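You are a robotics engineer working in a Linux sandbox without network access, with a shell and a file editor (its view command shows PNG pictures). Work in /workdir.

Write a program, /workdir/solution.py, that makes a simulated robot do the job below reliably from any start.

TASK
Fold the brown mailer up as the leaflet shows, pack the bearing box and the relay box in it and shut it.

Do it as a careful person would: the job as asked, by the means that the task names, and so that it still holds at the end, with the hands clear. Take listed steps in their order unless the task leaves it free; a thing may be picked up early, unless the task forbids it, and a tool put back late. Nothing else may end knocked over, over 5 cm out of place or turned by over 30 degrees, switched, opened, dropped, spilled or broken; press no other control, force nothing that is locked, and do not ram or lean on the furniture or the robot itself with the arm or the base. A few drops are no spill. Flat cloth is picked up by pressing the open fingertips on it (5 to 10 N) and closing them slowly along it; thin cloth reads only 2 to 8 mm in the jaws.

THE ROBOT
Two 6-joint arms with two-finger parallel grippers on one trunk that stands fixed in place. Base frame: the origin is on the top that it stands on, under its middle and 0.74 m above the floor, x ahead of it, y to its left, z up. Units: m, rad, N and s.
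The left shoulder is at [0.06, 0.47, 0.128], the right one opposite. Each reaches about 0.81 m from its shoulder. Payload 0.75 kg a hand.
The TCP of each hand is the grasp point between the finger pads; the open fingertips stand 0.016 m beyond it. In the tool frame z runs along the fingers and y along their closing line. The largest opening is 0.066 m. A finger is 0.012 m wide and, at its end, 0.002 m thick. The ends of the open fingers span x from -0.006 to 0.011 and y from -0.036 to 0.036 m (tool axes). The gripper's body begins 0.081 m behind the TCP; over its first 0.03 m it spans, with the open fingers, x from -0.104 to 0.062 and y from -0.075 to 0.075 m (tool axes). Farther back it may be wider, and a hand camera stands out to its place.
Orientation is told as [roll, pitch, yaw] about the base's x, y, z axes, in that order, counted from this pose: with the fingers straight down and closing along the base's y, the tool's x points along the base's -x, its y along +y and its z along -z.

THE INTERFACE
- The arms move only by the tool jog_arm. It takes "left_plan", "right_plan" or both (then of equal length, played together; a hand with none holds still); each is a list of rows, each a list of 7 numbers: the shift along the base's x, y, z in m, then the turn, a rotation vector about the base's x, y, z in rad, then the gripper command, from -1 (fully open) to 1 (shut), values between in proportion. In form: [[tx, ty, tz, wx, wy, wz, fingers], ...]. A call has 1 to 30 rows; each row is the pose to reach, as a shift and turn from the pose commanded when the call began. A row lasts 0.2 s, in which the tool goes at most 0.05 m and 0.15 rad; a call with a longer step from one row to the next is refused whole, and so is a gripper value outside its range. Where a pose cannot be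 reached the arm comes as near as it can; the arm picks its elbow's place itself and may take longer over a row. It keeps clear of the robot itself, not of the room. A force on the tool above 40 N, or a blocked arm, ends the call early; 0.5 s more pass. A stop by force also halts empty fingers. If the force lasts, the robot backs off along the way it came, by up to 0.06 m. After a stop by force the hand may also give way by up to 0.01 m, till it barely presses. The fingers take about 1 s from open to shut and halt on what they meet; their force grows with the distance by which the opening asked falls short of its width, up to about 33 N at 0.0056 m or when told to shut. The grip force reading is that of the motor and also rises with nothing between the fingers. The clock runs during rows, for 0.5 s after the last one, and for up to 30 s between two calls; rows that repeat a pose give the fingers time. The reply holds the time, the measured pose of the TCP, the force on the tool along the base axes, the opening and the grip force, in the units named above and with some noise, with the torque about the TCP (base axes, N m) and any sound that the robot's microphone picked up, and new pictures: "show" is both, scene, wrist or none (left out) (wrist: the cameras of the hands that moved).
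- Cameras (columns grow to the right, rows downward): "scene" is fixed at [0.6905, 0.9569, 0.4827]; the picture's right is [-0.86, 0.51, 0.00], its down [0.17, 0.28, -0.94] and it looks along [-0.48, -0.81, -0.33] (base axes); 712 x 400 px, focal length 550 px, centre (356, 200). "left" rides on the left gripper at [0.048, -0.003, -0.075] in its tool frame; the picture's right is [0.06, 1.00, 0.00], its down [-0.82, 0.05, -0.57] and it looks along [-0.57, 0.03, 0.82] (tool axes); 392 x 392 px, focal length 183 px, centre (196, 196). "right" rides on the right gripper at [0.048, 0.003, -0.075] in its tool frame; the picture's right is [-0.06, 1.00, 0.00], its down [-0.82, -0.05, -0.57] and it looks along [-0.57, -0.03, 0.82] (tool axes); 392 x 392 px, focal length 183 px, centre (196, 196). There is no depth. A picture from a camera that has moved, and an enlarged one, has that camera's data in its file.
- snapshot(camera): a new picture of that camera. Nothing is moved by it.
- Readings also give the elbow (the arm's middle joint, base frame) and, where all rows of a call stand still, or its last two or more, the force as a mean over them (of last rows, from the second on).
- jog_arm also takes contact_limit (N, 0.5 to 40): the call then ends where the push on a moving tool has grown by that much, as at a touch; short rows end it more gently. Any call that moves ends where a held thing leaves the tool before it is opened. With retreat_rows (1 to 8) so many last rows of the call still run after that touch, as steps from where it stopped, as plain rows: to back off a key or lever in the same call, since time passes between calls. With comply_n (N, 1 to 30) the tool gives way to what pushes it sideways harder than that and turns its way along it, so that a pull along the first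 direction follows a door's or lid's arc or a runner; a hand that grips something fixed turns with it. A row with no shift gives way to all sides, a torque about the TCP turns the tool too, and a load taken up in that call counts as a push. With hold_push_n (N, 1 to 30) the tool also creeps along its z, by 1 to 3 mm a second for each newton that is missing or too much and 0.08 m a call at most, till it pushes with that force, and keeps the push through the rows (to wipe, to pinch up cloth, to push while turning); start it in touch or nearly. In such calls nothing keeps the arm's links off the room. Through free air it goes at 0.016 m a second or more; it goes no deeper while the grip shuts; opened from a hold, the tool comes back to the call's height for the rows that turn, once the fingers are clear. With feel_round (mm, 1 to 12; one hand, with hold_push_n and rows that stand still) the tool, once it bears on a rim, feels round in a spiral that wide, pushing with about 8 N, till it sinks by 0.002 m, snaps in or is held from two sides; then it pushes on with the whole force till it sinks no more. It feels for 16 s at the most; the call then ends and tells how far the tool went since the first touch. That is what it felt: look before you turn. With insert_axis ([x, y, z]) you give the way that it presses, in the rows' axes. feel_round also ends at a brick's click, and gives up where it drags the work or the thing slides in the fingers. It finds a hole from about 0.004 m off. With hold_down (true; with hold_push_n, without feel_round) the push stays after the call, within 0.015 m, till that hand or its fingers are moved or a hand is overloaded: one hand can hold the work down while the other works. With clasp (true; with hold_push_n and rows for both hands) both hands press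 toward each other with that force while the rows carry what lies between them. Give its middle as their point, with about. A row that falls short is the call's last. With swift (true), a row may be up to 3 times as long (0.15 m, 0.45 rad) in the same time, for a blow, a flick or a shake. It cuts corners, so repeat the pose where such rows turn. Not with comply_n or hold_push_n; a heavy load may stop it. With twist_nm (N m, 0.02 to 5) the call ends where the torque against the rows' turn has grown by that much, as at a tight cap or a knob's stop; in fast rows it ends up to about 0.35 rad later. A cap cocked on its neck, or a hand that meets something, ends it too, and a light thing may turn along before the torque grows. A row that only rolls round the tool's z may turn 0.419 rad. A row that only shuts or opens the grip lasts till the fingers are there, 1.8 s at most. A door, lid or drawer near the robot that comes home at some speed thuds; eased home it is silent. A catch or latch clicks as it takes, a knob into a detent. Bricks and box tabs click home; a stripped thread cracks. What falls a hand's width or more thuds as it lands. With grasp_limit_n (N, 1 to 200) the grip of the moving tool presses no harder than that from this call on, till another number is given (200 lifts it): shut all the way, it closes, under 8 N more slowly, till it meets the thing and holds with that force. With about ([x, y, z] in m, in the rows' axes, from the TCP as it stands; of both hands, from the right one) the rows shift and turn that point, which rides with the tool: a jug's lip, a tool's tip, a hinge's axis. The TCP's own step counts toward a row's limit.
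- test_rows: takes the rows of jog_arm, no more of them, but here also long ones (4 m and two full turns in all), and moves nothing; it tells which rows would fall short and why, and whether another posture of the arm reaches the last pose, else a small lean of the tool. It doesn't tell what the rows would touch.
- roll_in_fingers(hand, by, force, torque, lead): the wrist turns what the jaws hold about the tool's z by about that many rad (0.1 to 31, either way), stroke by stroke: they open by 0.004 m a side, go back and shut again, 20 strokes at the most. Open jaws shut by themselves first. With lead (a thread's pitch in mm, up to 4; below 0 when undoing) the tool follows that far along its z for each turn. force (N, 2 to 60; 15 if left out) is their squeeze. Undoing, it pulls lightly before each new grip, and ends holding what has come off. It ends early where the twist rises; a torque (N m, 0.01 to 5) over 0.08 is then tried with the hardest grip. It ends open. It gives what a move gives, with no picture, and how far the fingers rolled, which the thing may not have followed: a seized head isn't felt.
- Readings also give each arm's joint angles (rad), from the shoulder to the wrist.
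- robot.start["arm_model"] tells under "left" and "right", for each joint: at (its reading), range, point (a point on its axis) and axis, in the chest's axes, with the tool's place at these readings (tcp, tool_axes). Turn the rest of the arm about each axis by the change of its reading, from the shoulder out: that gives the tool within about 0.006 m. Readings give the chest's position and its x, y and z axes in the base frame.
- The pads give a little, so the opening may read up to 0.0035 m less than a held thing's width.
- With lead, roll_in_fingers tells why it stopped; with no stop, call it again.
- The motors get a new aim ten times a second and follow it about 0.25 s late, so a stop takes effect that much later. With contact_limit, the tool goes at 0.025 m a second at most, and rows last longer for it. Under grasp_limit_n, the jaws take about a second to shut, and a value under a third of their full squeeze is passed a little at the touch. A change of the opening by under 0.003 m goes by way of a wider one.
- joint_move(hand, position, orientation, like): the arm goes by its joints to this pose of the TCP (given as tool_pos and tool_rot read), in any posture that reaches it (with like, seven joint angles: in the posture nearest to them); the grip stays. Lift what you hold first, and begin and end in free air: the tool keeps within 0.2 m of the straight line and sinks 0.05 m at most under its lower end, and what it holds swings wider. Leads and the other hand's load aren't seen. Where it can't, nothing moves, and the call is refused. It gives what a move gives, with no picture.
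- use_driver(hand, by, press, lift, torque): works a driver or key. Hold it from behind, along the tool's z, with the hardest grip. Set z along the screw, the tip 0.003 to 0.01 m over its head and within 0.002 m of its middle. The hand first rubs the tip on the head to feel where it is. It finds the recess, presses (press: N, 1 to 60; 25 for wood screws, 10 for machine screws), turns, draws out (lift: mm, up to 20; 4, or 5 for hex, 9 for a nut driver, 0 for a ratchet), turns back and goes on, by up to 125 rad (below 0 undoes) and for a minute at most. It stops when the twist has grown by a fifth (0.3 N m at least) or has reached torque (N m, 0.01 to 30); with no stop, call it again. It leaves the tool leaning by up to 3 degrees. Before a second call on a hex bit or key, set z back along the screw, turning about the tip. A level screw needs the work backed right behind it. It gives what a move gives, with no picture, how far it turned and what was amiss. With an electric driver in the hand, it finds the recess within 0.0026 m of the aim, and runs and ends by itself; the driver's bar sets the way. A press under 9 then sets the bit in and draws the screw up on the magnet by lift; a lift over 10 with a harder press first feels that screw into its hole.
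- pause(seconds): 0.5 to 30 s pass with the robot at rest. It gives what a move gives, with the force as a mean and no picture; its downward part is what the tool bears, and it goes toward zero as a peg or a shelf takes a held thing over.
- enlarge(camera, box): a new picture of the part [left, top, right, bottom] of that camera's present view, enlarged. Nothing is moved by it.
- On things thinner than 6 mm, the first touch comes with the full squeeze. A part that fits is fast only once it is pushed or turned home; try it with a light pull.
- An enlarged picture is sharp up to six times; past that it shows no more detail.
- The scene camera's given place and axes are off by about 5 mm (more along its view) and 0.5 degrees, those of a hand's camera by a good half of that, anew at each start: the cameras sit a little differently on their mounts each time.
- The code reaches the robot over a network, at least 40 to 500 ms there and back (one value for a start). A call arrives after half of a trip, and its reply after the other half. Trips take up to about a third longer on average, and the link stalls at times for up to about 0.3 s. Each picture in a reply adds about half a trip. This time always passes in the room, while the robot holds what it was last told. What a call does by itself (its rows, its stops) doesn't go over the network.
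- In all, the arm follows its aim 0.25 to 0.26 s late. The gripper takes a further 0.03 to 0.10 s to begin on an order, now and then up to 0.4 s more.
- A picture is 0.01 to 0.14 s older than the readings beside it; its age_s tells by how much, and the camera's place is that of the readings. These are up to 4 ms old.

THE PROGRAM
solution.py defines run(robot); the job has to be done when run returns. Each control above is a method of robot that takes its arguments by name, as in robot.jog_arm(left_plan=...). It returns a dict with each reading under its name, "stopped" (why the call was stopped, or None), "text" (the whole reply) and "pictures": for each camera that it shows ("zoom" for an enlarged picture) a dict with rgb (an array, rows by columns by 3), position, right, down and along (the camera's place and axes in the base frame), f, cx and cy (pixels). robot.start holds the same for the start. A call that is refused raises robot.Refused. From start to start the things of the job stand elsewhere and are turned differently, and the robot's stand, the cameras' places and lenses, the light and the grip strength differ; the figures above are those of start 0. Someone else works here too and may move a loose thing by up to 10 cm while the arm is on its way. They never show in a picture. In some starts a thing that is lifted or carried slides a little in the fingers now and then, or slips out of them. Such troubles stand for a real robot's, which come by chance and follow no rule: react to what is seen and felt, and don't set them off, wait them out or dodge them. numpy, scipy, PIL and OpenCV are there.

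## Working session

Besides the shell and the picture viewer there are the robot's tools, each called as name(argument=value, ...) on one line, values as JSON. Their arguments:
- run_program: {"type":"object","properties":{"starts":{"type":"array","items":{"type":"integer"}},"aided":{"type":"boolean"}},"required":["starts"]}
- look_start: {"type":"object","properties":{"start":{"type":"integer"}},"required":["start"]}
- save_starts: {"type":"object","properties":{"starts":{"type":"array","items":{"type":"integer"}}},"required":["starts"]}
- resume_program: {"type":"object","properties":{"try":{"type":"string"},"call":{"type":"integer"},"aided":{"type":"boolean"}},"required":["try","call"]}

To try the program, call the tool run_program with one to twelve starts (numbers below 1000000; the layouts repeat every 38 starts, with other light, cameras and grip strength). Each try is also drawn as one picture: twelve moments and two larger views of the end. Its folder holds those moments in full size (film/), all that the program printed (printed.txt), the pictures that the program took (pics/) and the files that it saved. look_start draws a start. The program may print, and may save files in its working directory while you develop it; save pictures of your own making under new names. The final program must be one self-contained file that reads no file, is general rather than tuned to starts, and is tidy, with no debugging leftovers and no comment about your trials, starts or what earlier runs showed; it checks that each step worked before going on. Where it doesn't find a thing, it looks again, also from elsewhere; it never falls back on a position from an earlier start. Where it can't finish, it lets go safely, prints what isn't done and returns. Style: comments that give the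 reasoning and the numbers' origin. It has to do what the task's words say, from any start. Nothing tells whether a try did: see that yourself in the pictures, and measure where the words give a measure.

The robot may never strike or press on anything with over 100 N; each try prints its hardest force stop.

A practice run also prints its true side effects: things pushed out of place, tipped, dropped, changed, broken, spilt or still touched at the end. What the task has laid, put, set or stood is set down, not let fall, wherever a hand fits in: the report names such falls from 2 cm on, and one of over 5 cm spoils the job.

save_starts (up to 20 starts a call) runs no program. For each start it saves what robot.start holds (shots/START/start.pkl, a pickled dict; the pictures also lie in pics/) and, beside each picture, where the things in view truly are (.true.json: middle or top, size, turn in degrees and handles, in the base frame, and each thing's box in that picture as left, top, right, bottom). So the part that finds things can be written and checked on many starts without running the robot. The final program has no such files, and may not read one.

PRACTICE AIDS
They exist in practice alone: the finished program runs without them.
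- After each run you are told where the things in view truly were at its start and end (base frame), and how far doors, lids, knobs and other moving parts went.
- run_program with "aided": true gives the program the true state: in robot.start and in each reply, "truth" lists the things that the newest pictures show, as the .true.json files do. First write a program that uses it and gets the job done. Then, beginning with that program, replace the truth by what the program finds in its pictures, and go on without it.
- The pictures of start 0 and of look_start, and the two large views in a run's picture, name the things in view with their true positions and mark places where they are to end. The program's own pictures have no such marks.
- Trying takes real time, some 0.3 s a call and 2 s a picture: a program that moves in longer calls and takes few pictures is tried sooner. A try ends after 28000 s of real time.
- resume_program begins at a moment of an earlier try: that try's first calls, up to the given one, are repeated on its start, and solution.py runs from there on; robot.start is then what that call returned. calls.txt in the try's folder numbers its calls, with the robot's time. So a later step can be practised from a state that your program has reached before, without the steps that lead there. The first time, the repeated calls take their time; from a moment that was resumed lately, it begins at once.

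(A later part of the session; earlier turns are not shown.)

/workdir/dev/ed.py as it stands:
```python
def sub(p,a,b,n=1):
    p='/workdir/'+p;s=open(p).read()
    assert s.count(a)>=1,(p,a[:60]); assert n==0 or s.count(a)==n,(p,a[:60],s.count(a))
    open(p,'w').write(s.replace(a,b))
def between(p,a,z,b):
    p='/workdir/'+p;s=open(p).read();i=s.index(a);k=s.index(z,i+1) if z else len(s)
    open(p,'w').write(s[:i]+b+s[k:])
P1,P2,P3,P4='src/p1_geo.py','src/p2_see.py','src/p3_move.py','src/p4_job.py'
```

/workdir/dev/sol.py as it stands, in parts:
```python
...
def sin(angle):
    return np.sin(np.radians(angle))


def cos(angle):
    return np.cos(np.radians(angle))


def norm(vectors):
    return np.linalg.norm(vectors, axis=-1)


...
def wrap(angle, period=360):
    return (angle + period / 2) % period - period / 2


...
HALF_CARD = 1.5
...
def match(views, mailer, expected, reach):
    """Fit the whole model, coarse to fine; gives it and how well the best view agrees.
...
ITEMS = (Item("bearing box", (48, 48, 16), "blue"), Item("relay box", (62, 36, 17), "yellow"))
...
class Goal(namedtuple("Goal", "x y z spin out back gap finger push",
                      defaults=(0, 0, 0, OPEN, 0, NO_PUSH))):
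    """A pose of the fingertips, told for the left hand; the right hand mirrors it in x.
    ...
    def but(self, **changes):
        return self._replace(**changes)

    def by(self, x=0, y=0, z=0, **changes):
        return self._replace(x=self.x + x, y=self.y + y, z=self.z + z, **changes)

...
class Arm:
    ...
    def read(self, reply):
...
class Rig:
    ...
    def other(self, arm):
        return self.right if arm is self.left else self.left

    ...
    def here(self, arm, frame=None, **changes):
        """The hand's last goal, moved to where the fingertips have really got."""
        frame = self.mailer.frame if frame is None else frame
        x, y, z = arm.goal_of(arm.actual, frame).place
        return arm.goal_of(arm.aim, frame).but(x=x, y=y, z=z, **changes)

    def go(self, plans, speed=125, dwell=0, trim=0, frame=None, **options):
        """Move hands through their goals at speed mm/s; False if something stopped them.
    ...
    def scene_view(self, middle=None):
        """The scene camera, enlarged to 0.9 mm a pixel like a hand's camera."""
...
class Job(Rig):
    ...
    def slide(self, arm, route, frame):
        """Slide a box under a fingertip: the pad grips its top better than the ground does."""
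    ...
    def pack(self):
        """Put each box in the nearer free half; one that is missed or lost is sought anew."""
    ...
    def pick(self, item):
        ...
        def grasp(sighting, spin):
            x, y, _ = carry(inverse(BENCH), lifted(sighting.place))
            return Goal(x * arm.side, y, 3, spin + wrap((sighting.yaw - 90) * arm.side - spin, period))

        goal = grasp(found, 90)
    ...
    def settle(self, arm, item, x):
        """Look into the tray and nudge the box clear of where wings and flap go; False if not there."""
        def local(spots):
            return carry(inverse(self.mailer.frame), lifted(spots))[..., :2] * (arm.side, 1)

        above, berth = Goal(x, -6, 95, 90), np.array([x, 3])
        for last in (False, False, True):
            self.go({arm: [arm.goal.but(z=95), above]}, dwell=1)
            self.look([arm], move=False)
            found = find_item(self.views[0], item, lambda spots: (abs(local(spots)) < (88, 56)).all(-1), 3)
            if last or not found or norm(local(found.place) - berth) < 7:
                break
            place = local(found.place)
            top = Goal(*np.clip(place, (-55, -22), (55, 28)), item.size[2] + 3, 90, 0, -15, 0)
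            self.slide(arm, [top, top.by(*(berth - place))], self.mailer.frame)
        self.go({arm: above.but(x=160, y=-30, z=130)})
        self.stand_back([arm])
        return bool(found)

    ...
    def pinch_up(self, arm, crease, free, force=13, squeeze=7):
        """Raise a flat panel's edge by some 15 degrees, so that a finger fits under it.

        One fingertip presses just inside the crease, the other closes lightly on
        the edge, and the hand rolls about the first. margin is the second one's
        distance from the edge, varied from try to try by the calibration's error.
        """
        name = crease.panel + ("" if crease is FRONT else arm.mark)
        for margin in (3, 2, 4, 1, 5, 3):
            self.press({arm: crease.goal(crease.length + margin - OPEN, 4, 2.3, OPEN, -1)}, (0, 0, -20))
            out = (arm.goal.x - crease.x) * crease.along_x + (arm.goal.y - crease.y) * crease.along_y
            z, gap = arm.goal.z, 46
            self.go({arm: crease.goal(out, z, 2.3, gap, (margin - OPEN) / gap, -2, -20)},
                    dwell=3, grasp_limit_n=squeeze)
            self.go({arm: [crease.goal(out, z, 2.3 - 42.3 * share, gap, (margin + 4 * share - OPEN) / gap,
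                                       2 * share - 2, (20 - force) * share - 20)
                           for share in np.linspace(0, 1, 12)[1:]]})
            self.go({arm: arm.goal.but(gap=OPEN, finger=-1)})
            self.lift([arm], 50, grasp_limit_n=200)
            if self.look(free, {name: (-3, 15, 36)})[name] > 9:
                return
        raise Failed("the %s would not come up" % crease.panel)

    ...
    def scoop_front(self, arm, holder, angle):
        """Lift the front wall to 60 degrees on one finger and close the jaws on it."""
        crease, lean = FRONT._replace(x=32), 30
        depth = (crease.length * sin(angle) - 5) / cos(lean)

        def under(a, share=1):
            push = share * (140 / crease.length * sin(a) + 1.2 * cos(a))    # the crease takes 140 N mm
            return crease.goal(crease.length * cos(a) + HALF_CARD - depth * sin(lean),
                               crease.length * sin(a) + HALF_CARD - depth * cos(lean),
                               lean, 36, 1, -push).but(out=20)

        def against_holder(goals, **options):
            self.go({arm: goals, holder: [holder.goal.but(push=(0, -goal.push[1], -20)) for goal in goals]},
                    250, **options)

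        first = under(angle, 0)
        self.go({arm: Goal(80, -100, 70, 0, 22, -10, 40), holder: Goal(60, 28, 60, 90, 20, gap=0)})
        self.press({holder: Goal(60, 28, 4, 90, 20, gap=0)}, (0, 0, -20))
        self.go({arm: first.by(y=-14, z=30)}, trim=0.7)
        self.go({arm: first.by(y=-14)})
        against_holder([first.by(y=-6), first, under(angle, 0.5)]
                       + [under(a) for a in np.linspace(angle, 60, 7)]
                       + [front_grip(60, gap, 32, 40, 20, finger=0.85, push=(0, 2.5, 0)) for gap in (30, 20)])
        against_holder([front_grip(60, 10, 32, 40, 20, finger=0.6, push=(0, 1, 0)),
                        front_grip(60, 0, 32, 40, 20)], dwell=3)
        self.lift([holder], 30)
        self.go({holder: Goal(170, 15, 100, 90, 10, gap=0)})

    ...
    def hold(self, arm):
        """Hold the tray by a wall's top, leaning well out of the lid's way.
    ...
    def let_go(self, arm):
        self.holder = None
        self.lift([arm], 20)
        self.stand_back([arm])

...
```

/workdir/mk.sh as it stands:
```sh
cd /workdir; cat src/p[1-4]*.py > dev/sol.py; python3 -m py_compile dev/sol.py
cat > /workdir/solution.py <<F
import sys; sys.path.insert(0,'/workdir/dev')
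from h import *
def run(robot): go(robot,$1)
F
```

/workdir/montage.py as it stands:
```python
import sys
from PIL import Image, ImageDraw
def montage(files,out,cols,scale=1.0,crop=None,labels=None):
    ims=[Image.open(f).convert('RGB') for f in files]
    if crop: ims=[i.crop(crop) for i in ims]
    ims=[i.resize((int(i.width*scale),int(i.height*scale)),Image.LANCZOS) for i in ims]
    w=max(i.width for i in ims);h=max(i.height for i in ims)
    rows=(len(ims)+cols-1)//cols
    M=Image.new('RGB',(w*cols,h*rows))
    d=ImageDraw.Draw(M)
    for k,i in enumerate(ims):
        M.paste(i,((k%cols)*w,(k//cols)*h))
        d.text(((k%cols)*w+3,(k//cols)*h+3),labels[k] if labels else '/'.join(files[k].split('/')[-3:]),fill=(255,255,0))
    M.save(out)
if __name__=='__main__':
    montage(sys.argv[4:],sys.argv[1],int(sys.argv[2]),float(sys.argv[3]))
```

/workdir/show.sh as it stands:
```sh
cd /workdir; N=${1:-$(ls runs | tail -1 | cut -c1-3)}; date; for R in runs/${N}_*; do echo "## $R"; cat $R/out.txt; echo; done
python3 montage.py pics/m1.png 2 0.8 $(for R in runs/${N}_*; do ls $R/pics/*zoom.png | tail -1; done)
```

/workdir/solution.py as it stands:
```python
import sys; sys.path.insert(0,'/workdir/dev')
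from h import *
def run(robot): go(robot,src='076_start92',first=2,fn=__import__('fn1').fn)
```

```bash
cd /workdir && sh show.sh | cut -c1-400; r=$(ls -d runs/077*); grep "scoop\|look" $r/log.txt | cut -c1-150; ls $r/pics | tail -2
```

```text
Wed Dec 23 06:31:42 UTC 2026
## runs/077_start92

60 look:826/stand_back:821 +[159  31 127] e[ 1  2 -3] F[-12  -5   0] w66 -[162  14 132] e[ 1 -1  2] F[ 0  0 -4] w66 | 
look 63 q0.55 0s M(244 0 88) front=2 err(0.1 1.1 1.6) 
71 look:826/stand_back:821 +[157  31 127] e[-1  0 -3] F[-11  -7   0] w66 -[160  16 133] e[-1 -1  3] F[1 0 5] w66 | 
look 74 q0.54 0s M(243 0 88) front=16 err(-0.2 1.5 0.6) 
75 fold_front:1177/scoop_front:1210 +[  80 -101   72] e[ 0 -1  2] F[ 9 11 -1] w40 -[58 27 61] e[-2 -1  1] F[7 2 2] w0 | 
76 scoop_front:1211/press:786 -[59 28 11] e[-1  0 -1] F[-1  0  4] w0 | 
77 scoop_front:1211/press:790 -[61 29  3] e[ 1  1 -1] F[-6 -2 15] w0 | 
78 scoop_front:1211/press:797 -[61 28  3] e[1 0 0] F[-5  0 22] w0 | 
79 fold_front:1177/scoop_front:1212 +[  32 -120   39] e[0 0 3] F[13 14 -1] w36 |  dM(-2 -1 1) t0
80 fold_front:1177/scoop_front:1213 +[  30 -122    8] e[-2 -2  2] F[-2 -4  4] w36 | 
81 scoop_front:1214/against_holder:1206 +[ 35 -74  36] e[3 0 0] F[14 11 -1] w21 -[62 29  3] e[1 0 0] F[-8  0 27] w0 | front=56
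82 scoop_front:1217/against_holder:1206 +[ 36 -73  37] e[4 1 1] F[7 6 2] w2 -[62 29  3] e[1 0 0] F[-11  -4  25] w0 | front=57
83 scoop_front:1219/lift:802 -[63 27 29] e[ 1 -2 -4] F[-2 -1 -7] w0 | 
84 fold_front:1177/scoop_front:1220 -[170  12  98] e[ 0 -3 -2] F[-10  -6  -1] w0 | 
88 look:826/stand_back:821 +[159  28 127] e[ 0 -2 -3] F[-11  -5   2] w66 -[162  15 129] e[ 1 -1 -1] F[-1 -1 -7] w66 | 
look 91 q0.55 1s M(246 -5 87) front=88 fear+=-16 fear-=-15 err(-0.4 1.0 1.4) 
115_zoom.json
115_zoom.png
```

```bash
cd /workdir && cat > dev/pin.py <<'E'
import re,glob,sys
for f in sorted(sum([glob.glob('/workdir/runs/%s_start*/log.txt'%r) for r in sys.argv[1:]],[])):
    L=open(f).read().split('\n');o=[];cur=[]
    for l in L:
        if l.startswith('== 3'): break
        if 'fold_front' in l and 'pinch_up' in l:
            m=re.search(r'\+\[([^\]]*)\] e\[([^\]]*)\] F\[([^\]]*)\] w(\d+)',l);cur.append((m[1].split()[1],m[1].split()[2],m[4],m[3].split()[2]))
        m=re.match(r'look .*front=(\S+)',l)
        if m and cur: o.append('y%s z%s w%s F%s>'%cur[0]+'w%s=%s'%(cur[1][2],m[1]));cur=[]
    print(f[14:25],' | '.join(o))
E
python3 dev/pin.py 072 074 075 076
```

```text
072_start48 y-51 z6 w64 F17>w44=8 | y-51 z5 w63 F20>w55=19
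072_start49 y-51 z5 w60 F24>w56=14
072_start50 y-50 z5 w60 F17>w56=14
072_start51 y-51 z5 w64 F19>w46=12
072_start52 y-49 z4 w59 F23>w56=13
072_start53 y-51 z4 w63 F19>w58=16
072_start54 y-50 z4 w63 F20>w44=0 | y-50 z4 w64 F24>w56=14
072_start55 y-50 z4 w60 F19>w44=10
074_start77 y-50 z4 w63 F21>w57=15
074_start78 y-51 z4 w64 F24>w48=9
074_start80 y-50 z7 w62 F17>w45=11
074_start81 y-51 z5 w63 F18>w56=15
074_start82 y-49 z5 w62 F21>w44=0 | y-48 z5 w62 F23>w56=14
074_start83 y-50 z3 w63 F21>w46=11
074_start94 y-49 z3 w62 F23>w45=0 | y-48 z3 w63 F26>w45=3 | y-50 z3 w60 F17>w56=14
074_start95 y-51 z4 w61 F20>w56=15
075_start76 y-49 z3 w62 F22>w56=14
075_start77 y-50 z4 w62 F25>w56=15
075_start82 y-49 z5 w61 F24>w49=5 | y-48 z5 w62 F26>w55=16
075_start84 y-50 z5 w61 F18>w47=11
075_start85 y-51 z4 w61 F26>w44=8 | y-50 z4 w62 F24>w55=17
075_start94 y-49 z3 w62 F20>w45=10
076_start86 y-51 z6 w65 F15>w44=8 | y-50 z5 w63 F28>w55=21
076_start87 y-50 z4 w62 F23>w56=15
076_start88 y-50 z5 w63 F25>w46=11
076_start89 y-52 z5 w63 F27>w45=12
076_start90 y-49 z4 w60 F22>w43=4 | y-48 z4 w62 F24>w56=14
076_start91 y-51 z5 w63 F17>w56=14
076_start92 y-49 z4 w60 F21>w44=0 | y-48 z4 w62 F24>w56=14
076_start93 y-49 z5 w60 F19>w47=13
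```

```bash
cd /workdir && cat > /tmp/e.py <<'E'
import sys; sys.path.insert(0,'/workdir/dev')
from ed import *
sub(P4,'for margin in (3, 2, 4, 1, 5, 3):','for margin in (3, 2, 4, 1, 2, 3, 5, 2):')
sub(P4,'''        depth = (crease.length * sin(angle) - 5) / cos(lean)
''','''        # The fingertip passes halfway between the table and the wall's edge.
        edge = crease.length * sin(angle)
        depth = (edge + HALF_CARD - np.clip(edge / 2 + 1, 6.5, 8)) / cos(lean)
''')
sub(P4,'''            return Goal(x * arm.side, y, 3, spin + wrap((sighting.yaw - 90) * arm.side - spin, period))
''','''            spin += wrap((sighting.yaw - 90) * arm.side - spin, period)
            # Gripped 3 mm off its middle, the box will leave more room for the flap.
            return Goal(x * arm.side - 3 * cos(spin), y - 3 * sin(spin), 3, spin)
''')
sub(P4,'''            self.slide(arm, [top, top.by(*(berth - place))], self.mailer.frame)
''','''            self.hold(self.other(arm))      # or the tray would slide along
            self.slide(arm, [top, top.by(*(berth - place))], self.mailer.frame)
            self.let_go(self.other(arm))
''')
sub(P4,'norm(local(found.place) - berth) < 7:','norm(local(found.place) - berth) < 7.5:')
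E
python3 /tmp/e.py; cat runs/076_start87/out.txt | tail -1; cat > dev/fn1.py <<'E'
from sol import *
def fn(j):
    print(j.settle(j.left,ITEMS[1],36))
E
sh mk.sh "src='076_start87',first=10,fn=__import__('fn1').fn"
```

```text
ok0@24 ok1@61 ok2@91 ok3@149 ok4@198 ok5@218 ok6@255 ok7@297 ok8@312 ok9@373 ok10@447 ok11@456 ok12@467 ok13@478 ok14@492 DONE t=908
```

resume_program(try="076_start87", call=373, aided=true)

```text
start 87: the program ran to its end; ended at 679 s after 5 calls; force stops 0; side effects: none; picture: runs/078_start87/film.png
truly, at the start (base frame, m): brown mailer middle [0.231, 0.036, 0.002], turned 68.0 degrees; bearing box middle [0.304, -0.328, 0.008], turned 161.0 degrees; brown mailer inside top [0.227, 0.037, 0.003], turned 68.0 degrees; relay box middle [0.202, 0.38, 0.009], turned -18.0 degrees; brown mailer front wall middle [0.308, 0.004, 0.002], turned to 0.0 degrees (shut 90.0, open 0.0); brown mailer left front ear middle [0.265, -0.101, 0.002], turned to -0.0 degrees (shut 90.0, open 0.0); brown mailer right wall top middle [0.289, 0.18, 0.002], turned to 0.0 degrees (shut 90.0, open 0.0); brown mailer right inner wall middle [0.301, 0.21, 0.002], turned to 0.0 degrees (shut 90.0, open 0.0); brown mailer right outer wall middle [0.277, 0.15, 0.002], turned to -0.0 degrees (shut 90.0, open 0.0); brown mailer right back ear middle [0.197, 0.172, 0.002], turned to 0.0 degrees (shut 90.0, open 0.0); brown mailer right front ear middle [0.35, 0.11, 0.002], turned to -0.0 degrees (shut 90.0, open 0.0); brown mailer left outer wall middle [0.185, -0.079, 0.002], turned to -0.0 degrees (shut 90.0, open 0.0); brown mailer left wall top middle [0.173, -0.109, 0.002], turned to 0.0 degrees (shut 90.0, open 0.0); brown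 mailer left inner wall middle [0.161, -0.139, 0.002], turned to 0.0 degrees (shut 90.0, open 0.0); brown mailer right lid wing middle [0.116, 0.194, 0.002], turned to 0.0 degrees (shut 90.0, open 0.0); brown mailer back wall middle [0.153, 0.067, 0.002], turned to -0.0 degrees (shut 90.0, open 0.0)
truly, at the end (base frame, m): brown mailer middle [0.179, -0.002, 0.002], turned 90.0 degrees; bearing box middle [0.179, -0.029, 0.011], turned -179.0 degrees; brown mailer inside top [0.175, -0.002, 0.003], turned 90.0 degrees; relay box middle [0.183, 0.032, 0.012], turned -1.0 degrees; brown mailer left wall top middle [0.179, -0.092, 0.061], turned to 87.7 degrees (shut 90.0, open 0.0); brown mailer right wall top middle [0.179, 0.088, 0.061], turned to 88.4 degrees (shut 90.0, open 0.0); brown mailer left lid wing middle [0.114, -0.106, 0.113], turned to 0.7 degrees (shut 90.0, open 0.0); brown mailer right lid wing middle [0.113, 0.101, 0.113], turned to 0.3 degrees (shut 90.0, open 0.0); brown mailer left outer wall middle [0.179, -0.095, 0.031], turned to 89.5 degrees (shut 90.0, open 0.0); brown mailer right front ear middle [0.211, 0.088, 0.031], turned to 89.4 degrees (shut 90.0, open 0.0); brown mailer left inner wall middle [0.179, -0.088, 0.032], turned to 91.6 degrees (shut 90.0, open 0.0); brown mailer right outer wall middle [0.179, 0.092, 0.031], turned to 89.5 degrees (shut 90.0, open 0.0); brown mailer right inner wall middle [0.179, 0.085, 0.032], turned to 90.9 degrees (shut 90.0, open 0.0); brown mailer left back ear middle [0.146, -0.092, 0.032], turned to 89.4 degrees (shut 90.0, open 0.0); brown mailer right back ear middle [0.145, 0.088, 0.032], turned to 89.4 degrees (shut 90.0, open 0.0); brown mailer lid middle [0.114, -0.002, 0.112], turned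 to 0.5 degrees (shut 90.0, open 0.0)
truly, parts that move: brown mailer front wall turns from 90 (shut) to 0 (open) degrees: 0 at the start, 0 to 148.3 on the way, 85.9 at the end; brown mailer left front ear turns from 90 (shut) to 0 (open) degrees: -0 at the start, -27.8 to 158.1 on the way, 89.4 at the end; brown mailer right wall top turns from 90 (shut) to 0 (open) degrees: 0 at the start, 0 to 97.9 on the way, 88.4 at the end; brown mailer right inner wall turns from 90 (shut) to 0 (open) degrees: 0 at the start, 0 to 110.2 on the way, 90.9 at the end; brown mailer right outer wall turns from 90 (shut) to 0 (open) degrees: -0 at the start, -0.2 to 90.6 on the way, 89.5 at the end; brown mailer right back ear turns from 90 (shut) to 0 (open) degrees: 0 at the start, 0 to 172 on the way, 89.4 at the end; brown mailer right front ear turns from 90 (shut) to 0 (open) degrees: -0 at the start, -27.8 to 157.6 on the way, 89.4 at the end; brown mailer left outer wall turns from 90 (shut) to 0 (open) degrees: -0 at the start, -0.2 to 91 on the way, 89.5 at the end
```

```bash
cd /workdir && sh show.sh | cut -c1-400; r=$(ls -d runs/078*); cat $r/log.txt | cut -c1-130
```

```text
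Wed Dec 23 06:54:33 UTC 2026
## runs/078_start87
True

374 settle:1088 +[36 -7 95] e[ 0 -1  0] F[13  4 -3] w66 | 
look 376 q0.52 0s M(180 -5 90)  err(1.0 1.2 -0.3) 
item 376 relay m0.6 [183.6  28.4] -1 err [-1.5  0.7] -0 [0.183, 0.032, 0.012] 
377 settle:1098 +[158 -32 130] e[-2 -2  0] F[-9 -4 -1] w66 | 
378 settle:1099/stand_back:821 +[165 -39 128] e[-1  0 -2] F[-9 -5  2] w66 | 
```

```bash
cd /workdir && grep -B3 -A4 "put_in.*!!" runs/064_start12/log.txt | cut -c1-140; grep put_in runs/064_start12/out.txt | cut -c1-250; sed -i 's/36/45/' dev/fn1.py
```

```text
318 pack:935/pick:957 -[238  53  42] e[-1  1 -1] F[-1  0  5] w66 | 
item 319 bearing box 0.68 [ 196.4 -237.1   -3.8] ([0.19, -0.234, 0.008], 87.0)
320 pack:935/pick:961 -[239  52   2] e[ 1  0 -1] F[-3 -3  6] w47 | 
321 pack:935/put_in:974 -[181  -5  16] e[21  0 -1] F[-9 -7 -3] w0 |  !!
322 pack:935/put_in:974 +[150 -15 131] e[-1  0  1] F[-2  0 -2] w66 -[158  -5  27] e[-2  0 10] F[7 6 0] w0 | 
323 pack:935/put_in:982 -[156  -6  29] e[-2 -1  2] F[ 0 -1 -7] w57 | 
324 pack:935/put_in:983 -[156  -8  96] e[-2 -2  1] F[-2 -1 -8] w57 | 
325 look:761/stand_back:754 +[149 -16 132] e[-1 -1  2] F[-4 -1 -1] w66 -[167  14 131] e[-1 -2  1] F[-8 -6  1] w65 | 
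ok8@300 ok9@305   !! 321 pack:935/put_in:974 ['stopped in row 7 (right hand): the held thing left the tool; the commanded pose is now the measured one']
```

resume_program(try="076_start87", call=373, aided=true)

```text
start 87: the program ran to its end; ended at 701 s after 19 calls; force stops 0; side effects: none; picture: runs/079_start87/film.png
truly, at the start (base frame, m): brown mailer middle [0.231, 0.036, 0.002], turned 68.0 degrees; bearing box middle [0.304, -0.328, 0.008], turned 161.0 degrees; brown mailer inside top [0.227, 0.037, 0.003], turned 68.0 degrees; relay box middle [0.202, 0.38, 0.009], turned -18.0 degrees; brown mailer front wall middle [0.308, 0.004, 0.002], turned to 0.0 degrees (shut 90.0, open 0.0); brown mailer left front ear middle [0.265, -0.101, 0.002], turned to -0.0 degrees (shut 90.0, open 0.0); brown mailer right wall top middle [0.289, 0.18, 0.002], turned to 0.0 degrees (shut 90.0, open 0.0); brown mailer right inner wall middle [0.301, 0.21, 0.002], turned to 0.0 degrees (shut 90.0, open 0.0); brown mailer right outer wall middle [0.277, 0.15, 0.002], turned to -0.0 degrees (shut 90.0, open 0.0); brown mailer right back ear middle [0.197, 0.172, 0.002], turned to 0.0 degrees (shut 90.0, open 0.0); brown mailer right front ear middle [0.35, 0.11, 0.002], turned to -0.0 degrees (shut 90.0, open 0.0); brown mailer left outer wall middle [0.185, -0.079, 0.002], turned to -0.0 degrees (shut 90.0, open 0.0); brown mailer left wall top middle [0.173, -0.109, 0.002], turned to 0.0 degrees (shut 90.0, open 0.0); brown mailer left inner wall middle [0.161, -0.139, 0.002], turned to 0.0 degrees (shut 90.0, open 0.0); brown mailer right lid wing middle [0.116, 0.194, 0.002], turned to 0.0 degrees (shut 90.0, open 0.0); brown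 mailer back wall middle [0.153, 0.067, 0.002], turned to -0.0 degrees (shut 90.0, open 0.0)
truly, at the end (base frame, m): brown mailer middle [0.179, -0.003, 0.002], turned 90.0 degrees; bearing box middle [0.179, -0.03, 0.011], turned -179.0 degrees; brown mailer inside top [0.175, -0.003, 0.003], turned 90.0 degrees; relay box middle [0.176, 0.043, 0.012], turned -1.0 degrees; brown mailer left wall top middle [0.179, -0.093, 0.061], turned to 89.4 degrees (shut 90.0, open 0.0); brown mailer right wall top middle [0.179, 0.087, 0.061], turned to 88.4 degrees (shut 90.0, open 0.0); brown mailer left lid wing middle [0.114, -0.106, 0.113], turned to 0.7 degrees (shut 90.0, open 0.0); brown mailer right lid wing middle [0.114, 0.101, 0.113], turned to 0.3 degrees (shut 90.0, open 0.0); brown mailer right front ear middle [0.212, 0.087, 0.031], turned to 89.4 degrees (shut 90.0, open 0.0); brown mailer left outer wall middle [0.179, -0.096, 0.031], turned to 89.5 degrees (shut 90.0, open 0.0); brown mailer left inner wall middle [0.179, -0.089, 0.032], turned to 89.9 degrees (shut 90.0, open 0.0); brown mailer right outer wall middle [0.179, 0.091, 0.031], turned to 89.5 degrees (shut 90.0, open 0.0); brown mailer right inner wall middle [0.179, 0.084, 0.032], turned to 91.0 degrees (shut 90.0, open 0.0); brown mailer left back ear middle [0.146, -0.093, 0.032], turned to 89.4 degrees (shut 90.0, open 0.0); brown mailer right back ear middle [0.146, 0.087, 0.032], turned to 89.4 degrees (shut 90.0, open 0.0); brown mailer lid middle [0.114, -0.003, 0.112], turned to 0.5 degrees (shut 90.0, open 0.0)
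truly, parts that move: brown mailer front wall turns from 90 (shut) to 0 (open) degrees: 0 at the start, 0 to 85.9 on the way, 85.9 at the end; brown mailer left front ear turns from 90 (shut) to 0 (open) degrees: -0 at the start, -0 to 90 on the way, 89.4 at the end; brown mailer right wall top turns from 90 (shut) to 0 (open) degrees: 0 at the start, 0 to 88.4 on the way, 88.4 at the end; brown mailer right inner wall turns from 90 (shut) to 0 (open) degrees: 0 at the start, 0 to 91 on the way, 91 at the end; brown mailer right outer wall turns from 90 (shut) to 0 (open) degrees: -0 at the start, -0 to 89.5 on the way, 89.5 at the end; brown mailer right back ear turns from 90 (shut) to 0 (open) degrees: 0 at the start, 0 to 89.4 on the way, 89.4 at the end; brown mailer right front ear turns from 90 (shut) to 0 (open) degrees: -0 at the start, -0 to 89.4 on the way, 89.4 at the end; brown mailer left outer wall turns from 90 (shut) to 0 (open) degrees: -0 at the start, -0 to 90.4 on the way, 89.5 at the end
```

```bash
cd /workdir && sh show.sh | cut -c1-400; r=$(ls -d runs/079*); cat $r/log.txt | cut -c1-130
```

```text
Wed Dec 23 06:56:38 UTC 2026
## runs/079_start87
True

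374 settle:1088 +[46 -7 94] e[ 1 -1 -1] F[13  4 -3] w66 | 
look 376 q0.53 0s M(180 -5 90)  err(1.0 1.0 -0.4) 
item 376 relay m0.7 [183.6  28.4] 178 err [-1.4  0.7] -1 [0.183, 0.032, 0.012] 
377 settle:1095/hold:1449 -[120  -7 107] e[-1  1  0] F[-1 -2  5] w12 | 
378 hold:1451/press:786 -[90 -6 69] e[ 0  2 -1] F[-1 -1  4] w12 | 
379 hold:1451/press:790 -[91 -7 61] e[ 1  1 -1] F[-2  1  9] w14 | 
380 hold:1451/press:797 -[91 -7 60] e[ 0  0 -1] F[ 0  0 16] w14 | 
381 slide:986/press:786 +[35 -3 29] e[1 0 1] F[-2  0  5] w0 | inner-=90
382 slide:986/press:790 +[34 -3 21] e[0 0 1] F[-6 -3 18] w0 | 
383 slide:986/press:797 +[34 -3 22] e[0 0 0] F[ 6  2 14] w0 | 
384 settle:1096/slide:989 +[46  4 22] e[1 1 2] F[-14  -6   9] w0 | 
385 slide:991/lift:802 +[44  2 59] e[-1 -1 -3] F[-1 -1 -6] w0 | 
386 let_go:1470/lift:802 -[91 -6 82] e[0 1 2] F[-2  0 -4] w13 | 
387 let_go:1471/stand_back:821 -[155 -42 130] e[ 0 -1  0] F[ 3  3 -1] w66 | 
388 settle:1088 +[44 -6 91] e[-1  0 -4] F[-15  -5   1] w66 | 
look 390 q0.52 0s M(180 -6 89)  err(1.2 1.4 -0.6) 
item 390 relay m0.8 [177.2  39.6] 179 err [-0.8  1. ] 0 [0.176, 0.043, 0.012] 
391 settle:1098 +[160 -32 126] e[ 0 -2 -4] F[-8 -4  0] w66 | 
392 settle:1099/stand_back:821 +[165 -38 128] e[-2  0 -2] F[-8 -4  0] w66 | 
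```

```bash
cd /workdir && cat > dev/fn1.py <<'E'
from sol import *
def fn(j):
    p0=j.put_in;plan=[(160,17),(147,70),None,(62,80)]
    def put_in(arm,item,x):
        d=plan.pop(0) if plan else None
        if not d: return p0(arm,item,x)
        G=lambda x,z,gap=0:Goal(x,-5,z,90,gap=gap)
        j.go({arm:[j.here(arm).by(z=14),G(215,17),G(160,17)]+[G(145,80)]*(d[0]<140)+[G(*d)]},trim=.7)
        j.go({arm:G(*d,item.size[1]+8)},dwell=3)
        j.go({arm:G(d[0],d[1]+10)},dwell=3)
        if d[1]>30: j.go({arm:[G(145 if d[0]>140 else x,80),G(x,80),G(x,25)]})
        release = j.here(arm, gap=item.size[1] + 9)
        j.go({arm: release}, dwell=2)
        j.go({arm: [release.by(z=20), release.but(y=-6, z=95)]})
    j.put_in=put_in
    j.pack();j.scene_view();print('packed')
E
sh mk.sh "src='076_start87',first=9,fn=__import__('fn1').fn"
```

```text
(no output)
```

resume_program(try="076_start87", call=312, aided=true)

```text
start 87: the program ran to its end; ended at 759 s after 111 calls; force stops 0; side effects: spare relay was dropped, not set down; relay box was let fall 7 cm into its place; picture: runs/080_start87/film.png
truly, at the start (base frame, m): brown mailer middle [0.231, 0.036, 0.002], turned 68.0 degrees; bearing box middle [0.304, -0.328, 0.008], turned 161.0 degrees; brown mailer inside top [0.227, 0.037, 0.003], turned 68.0 degrees; relay box middle [0.202, 0.38, 0.009], turned -18.0 degrees; brown mailer front wall middle [0.308, 0.004, 0.002], turned to 0.0 degrees (shut 90.0, open 0.0); brown mailer left front ear middle [0.265, -0.101, 0.002], turned to -0.0 degrees (shut 90.0, open 0.0); brown mailer right wall top middle [0.289, 0.18, 0.002], turned to 0.0 degrees (shut 90.0, open 0.0); brown mailer right inner wall middle [0.301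, 0.21, 0.002], turned to 0.0 degrees (shut 90.0, open 0.0); brown mailer right outer wall middle [0.277, 0.15, 0.002], turned to -0.0 degrees (shut 90.0, open 0.0); brown mailer right back ear middle [0.197, 0.172, 0.002], turned to 0.0 degrees (shut 90.0, open 0.0); brown mailer right front ear middle [0.35, 0.11, 0.002], turned to -0.0 degrees (shut 90.0, open 0.0); brown mailer left outer wall middle [0.185, -0.079, 0.002], turned to -0.0 degrees (shut 90.0, open 0.0); brown mailer left wall top middle [0.173, -0.109, 0.002], turned to 0.0 degrees (shut 90.0, open 0.0); brown mailer left inner wall middle [0.161, -0.139, 0.002], turned to 0.0 degrees (shut 90.0, open 0.0); brown mailer right lid wing middle [0.116, 0.194, 0.002], turned to 0.0 degrees (shut 90.0, open 0.0); brown mailer back wall middle [0.153, 0.067, 0.002], turned to -0.0 degrees (shut 90.0, open 0.0)
truly, at the end (base frame, m): brown mailer middle [0.203, 0.0, 0.002], turned 90.0 degrees; bearing box middle [0.2, -0.031, 0.011], turned 180.0 degrees; brown mailer inside top [0.199, 0.0, 0.003], turned 90.0 degrees; relay box middle [0.202, 0.032, 0.012], turned -1.0 degrees; brown mailer left lid wing middle [0.138, -0.103, 0.113], turned to 0.7 degrees (shut 90.0, open 0.0); brown mailer right lid wing middle [0.139, 0.104, 0.113], turned to 0.3 degrees (shut 90.0, open 0.0); brown mailer left wall top middle [0.203, -0.091, 0.061], turned to 88.4 degrees (shut 90.0, open 0.0); brown mailer right wall top middle [0.204, 0.09, 0.061], turned to 88.4 degrees (shut 90.0, open 0.0); brown mailer left outer wall middle [0.203, -0.094, 0.031], turned to 89.5 degrees (shut 90.0, open 0.0); brown mailer right outer wall middle [0.204, 0.093, 0.031], turned to 89.5 degrees (shut 90.0, open 0.0); brown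 mailer left inner wall middle [0.203, -0.087, 0.032], turned to 90.9 degrees (shut 90.0, open 0.0); brown mailer right front ear middle [0.236, 0.09, 0.031], turned to 89.4 degrees (shut 90.0, open 0.0); brown mailer right inner wall middle [0.204, 0.086, 0.032], turned to 90.9 degrees (shut 90.0, open 0.0); brown mailer left back ear middle [0.169, -0.09, 0.032], turned to 89.4 degrees (shut 90.0, open 0.0); brown mailer right back ear middle [0.17, 0.09, 0.032], turned to 89.4 degrees (shut 90.0, open 0.0); brown mailer lid middle [0.138, 0.0, 0.112], turned to 0.5 degrees (shut 90.0, open 0.0)
truly, parts that move: brown mailer front wall turns from 90 (shut) to 0 (open) degrees: 0 at the start, 0 to 148.3 on the way, 85.9 at the end; brown mailer left front ear turns from 90 (shut) to 0 (open) degrees: -0 at the start, -27.8 to 158.1 on the way, 89.4 at the end; brown mailer right wall top turns from 90 (shut) to 0 (open) degrees: 0 at the start, 0 to 97.9 on the way, 88.4 at the end; brown mailer right inner wall turns from 90 (shut) to 0 (open) degrees: 0 at the start, 0 to 110.2 on the way, 90.9 at the end; brown mailer right outer wall turns from 90 (shut) to 0 (open) degrees: -0 at the start, -0.2 to 90.6 on the way, 89.5 at the end; brown mailer right back ear turns from 90 (shut) to 0 (open) degrees: 0 at the start, 0 to 172 on the way, 89.4 at the end; brown mailer right front ear turns from 90 (shut) to 0 (open) degrees: -0 at the start, -27.8 to 157.6 on the way, 89.4 at the end; brown mailer left outer wall turns from 90 (shut) to 0 (open) degrees: -0 at the start, -0.2 to 91 on the way, 89.5 at the end
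```

```bash
cd /workdir && sh show.sh | cut -c1-200; r=$(ls -d runs/080*); grep "^item\|dM\|!!\|slide:989" $r/log.txt | cut -c1-130; tail -3 $r/printed.txt
```

```text
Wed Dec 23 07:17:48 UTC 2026
## runs/080_start87
packed

item 314 beari m0.6 [ 301.2 -334.7] 161 err [-4.8 -2.4] -0 [0.304, -0.328, 0.008] 
318 shift:994/slide:989 -[240  15  16] e[ 1  2 -2] F[7 1 3] w0 | 
item 321 beari m0.5 [ 190.7 -237.7] 161 err [-2.4 -1.4] 0 [0.191, -0.232, 0.008] 
item 323 beari m0.5 [ 190.7 -237.6] -20 err [-2.4 -1.3] -1 [0.191, -0.232, 0.008] 
item 332 beari None None [0.205, -0.154, 0.008] 
item 336 beari m7.9 [ 205.8 -157.5] 2 err [-1.2  0.9] 1 [0.205, -0.154, 0.008] 
item 338 beari m0.6 [ 204.9 -158.9] 90 err [-2.1 -0.5] -1 [0.205, -0.154, 0.008] 
342 shift:994/slide:989 -[246   1  16] e[ 7  2 -2] F[-10  -4   5] w0 | 
343 shift:994/slide:989 -[244  17  16] e[ 5  4 -2] F[-8 -7  2] w0 | 
item 346 beari m0.4 [ 186.8 -242.8] 90 err [-3.2 -0.5] -1 [0.188, -0.238, 0.008] 
item 348 beari m0.6 [ 186.9 -243.1] -0 err [-3.2 -0.7] -1 [0.188, -0.238, 0.008] 
item 358 beari None None [0.204, -0.142, 0.008] 
item 362 beari m8.2 [ 205.9 -145.2] 92 err [-0.2  1.1] 1 [0.204, -0.142, 0.008] 
item 364 beari m0.7 [ 204.5 -147.3] 89 err [-1.5 -1. ] -2 [0.204, -0.142, 0.008] 
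368 shift:994/slide:989 -[243   1  16] e[ 3  2 -2] F[-11  -3   4] w0 | 
369 shift:994/slide:989 -[241  19  16] e[ 2  5 -2] F[-9 -7  2] w0 | 
item 372 beari m0.4 [ 186.4 -238.7] 0 err [-2.6 -1.4] -1 [0.187, -0.233, 0.008] 
item 374 beari m0.7 [ 186.2 -238.9] 0 err [-2.8 -1.6] -1 [0.187, -0.233, 0.008] 
379 pack:1029/put_in:1078 -[32  1  7] e[0 1 0] F[ 2  1 -2] w57 |  dM(-2 0 0) t0
item 383 beari m0.9 [202.  -34.1] 90 err [-0.1 -0.7] -0 [0.2, -0.029, 0.011] 
item 387 relay m0.5 [208.4 376.7] -19 err [4.4 1. ] -1 [0.202, 0.38, 0.009] 
391 shift:994/slide:989 +[237  19  20] e[-4  1  1] F[5 2 0] w0 | 
item 394 relay m0.6 [183.  249.8] 164 err [2.  2.1] -0 [0.179, 0.252, 0.009] 
item 396 relay m0.3 [183.2 249.8] 164 err [2.1 2.1] -0 [0.179, 0.252, 0.009] 
item 406 relay m3.9 [209.5  60.5] -1 err [-0.6  0.8] 0 [0.208, 0.064, 0.012] 
414 settle:1096/slide:989 +[24  2 22] e[-2 -1  2] F[13  2 10] w0 | 
416 let_go:1470/lift:802 -[ 94 -10  79] e[ 2 -1 -1] F[-1  0 -7] w12 |  dM(-2 0 0) t0
item 420 relay m0.6 [203.4  28. ] 179 err [-0.7  0.3] -0 [0.202, 0.032, 0.012] 
```

```bash
cd /workdir && python3 dev/dry.py 200 >/dev/null && cat src/p[1-4]*.py > solution.py && cp solution.py dev/sol_081.py && python3 -c "import solution" && awk 'length>110' solution.py; grep -n -i "trial\|start [0-9]\|debug\|truth\|open(\|pickle\|print(" solution.py; wc solution.py
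```

```text
1713:        print("The mailer is folded, packed and shut.")
1715:        print("Stopped: %s. Not done: %s." % (trouble, "; ".join(name for name, _ in steps)))
1719:        print("The hands could not be taken away: %s" % trouble)
 1719 10472 85962 solution.py
```

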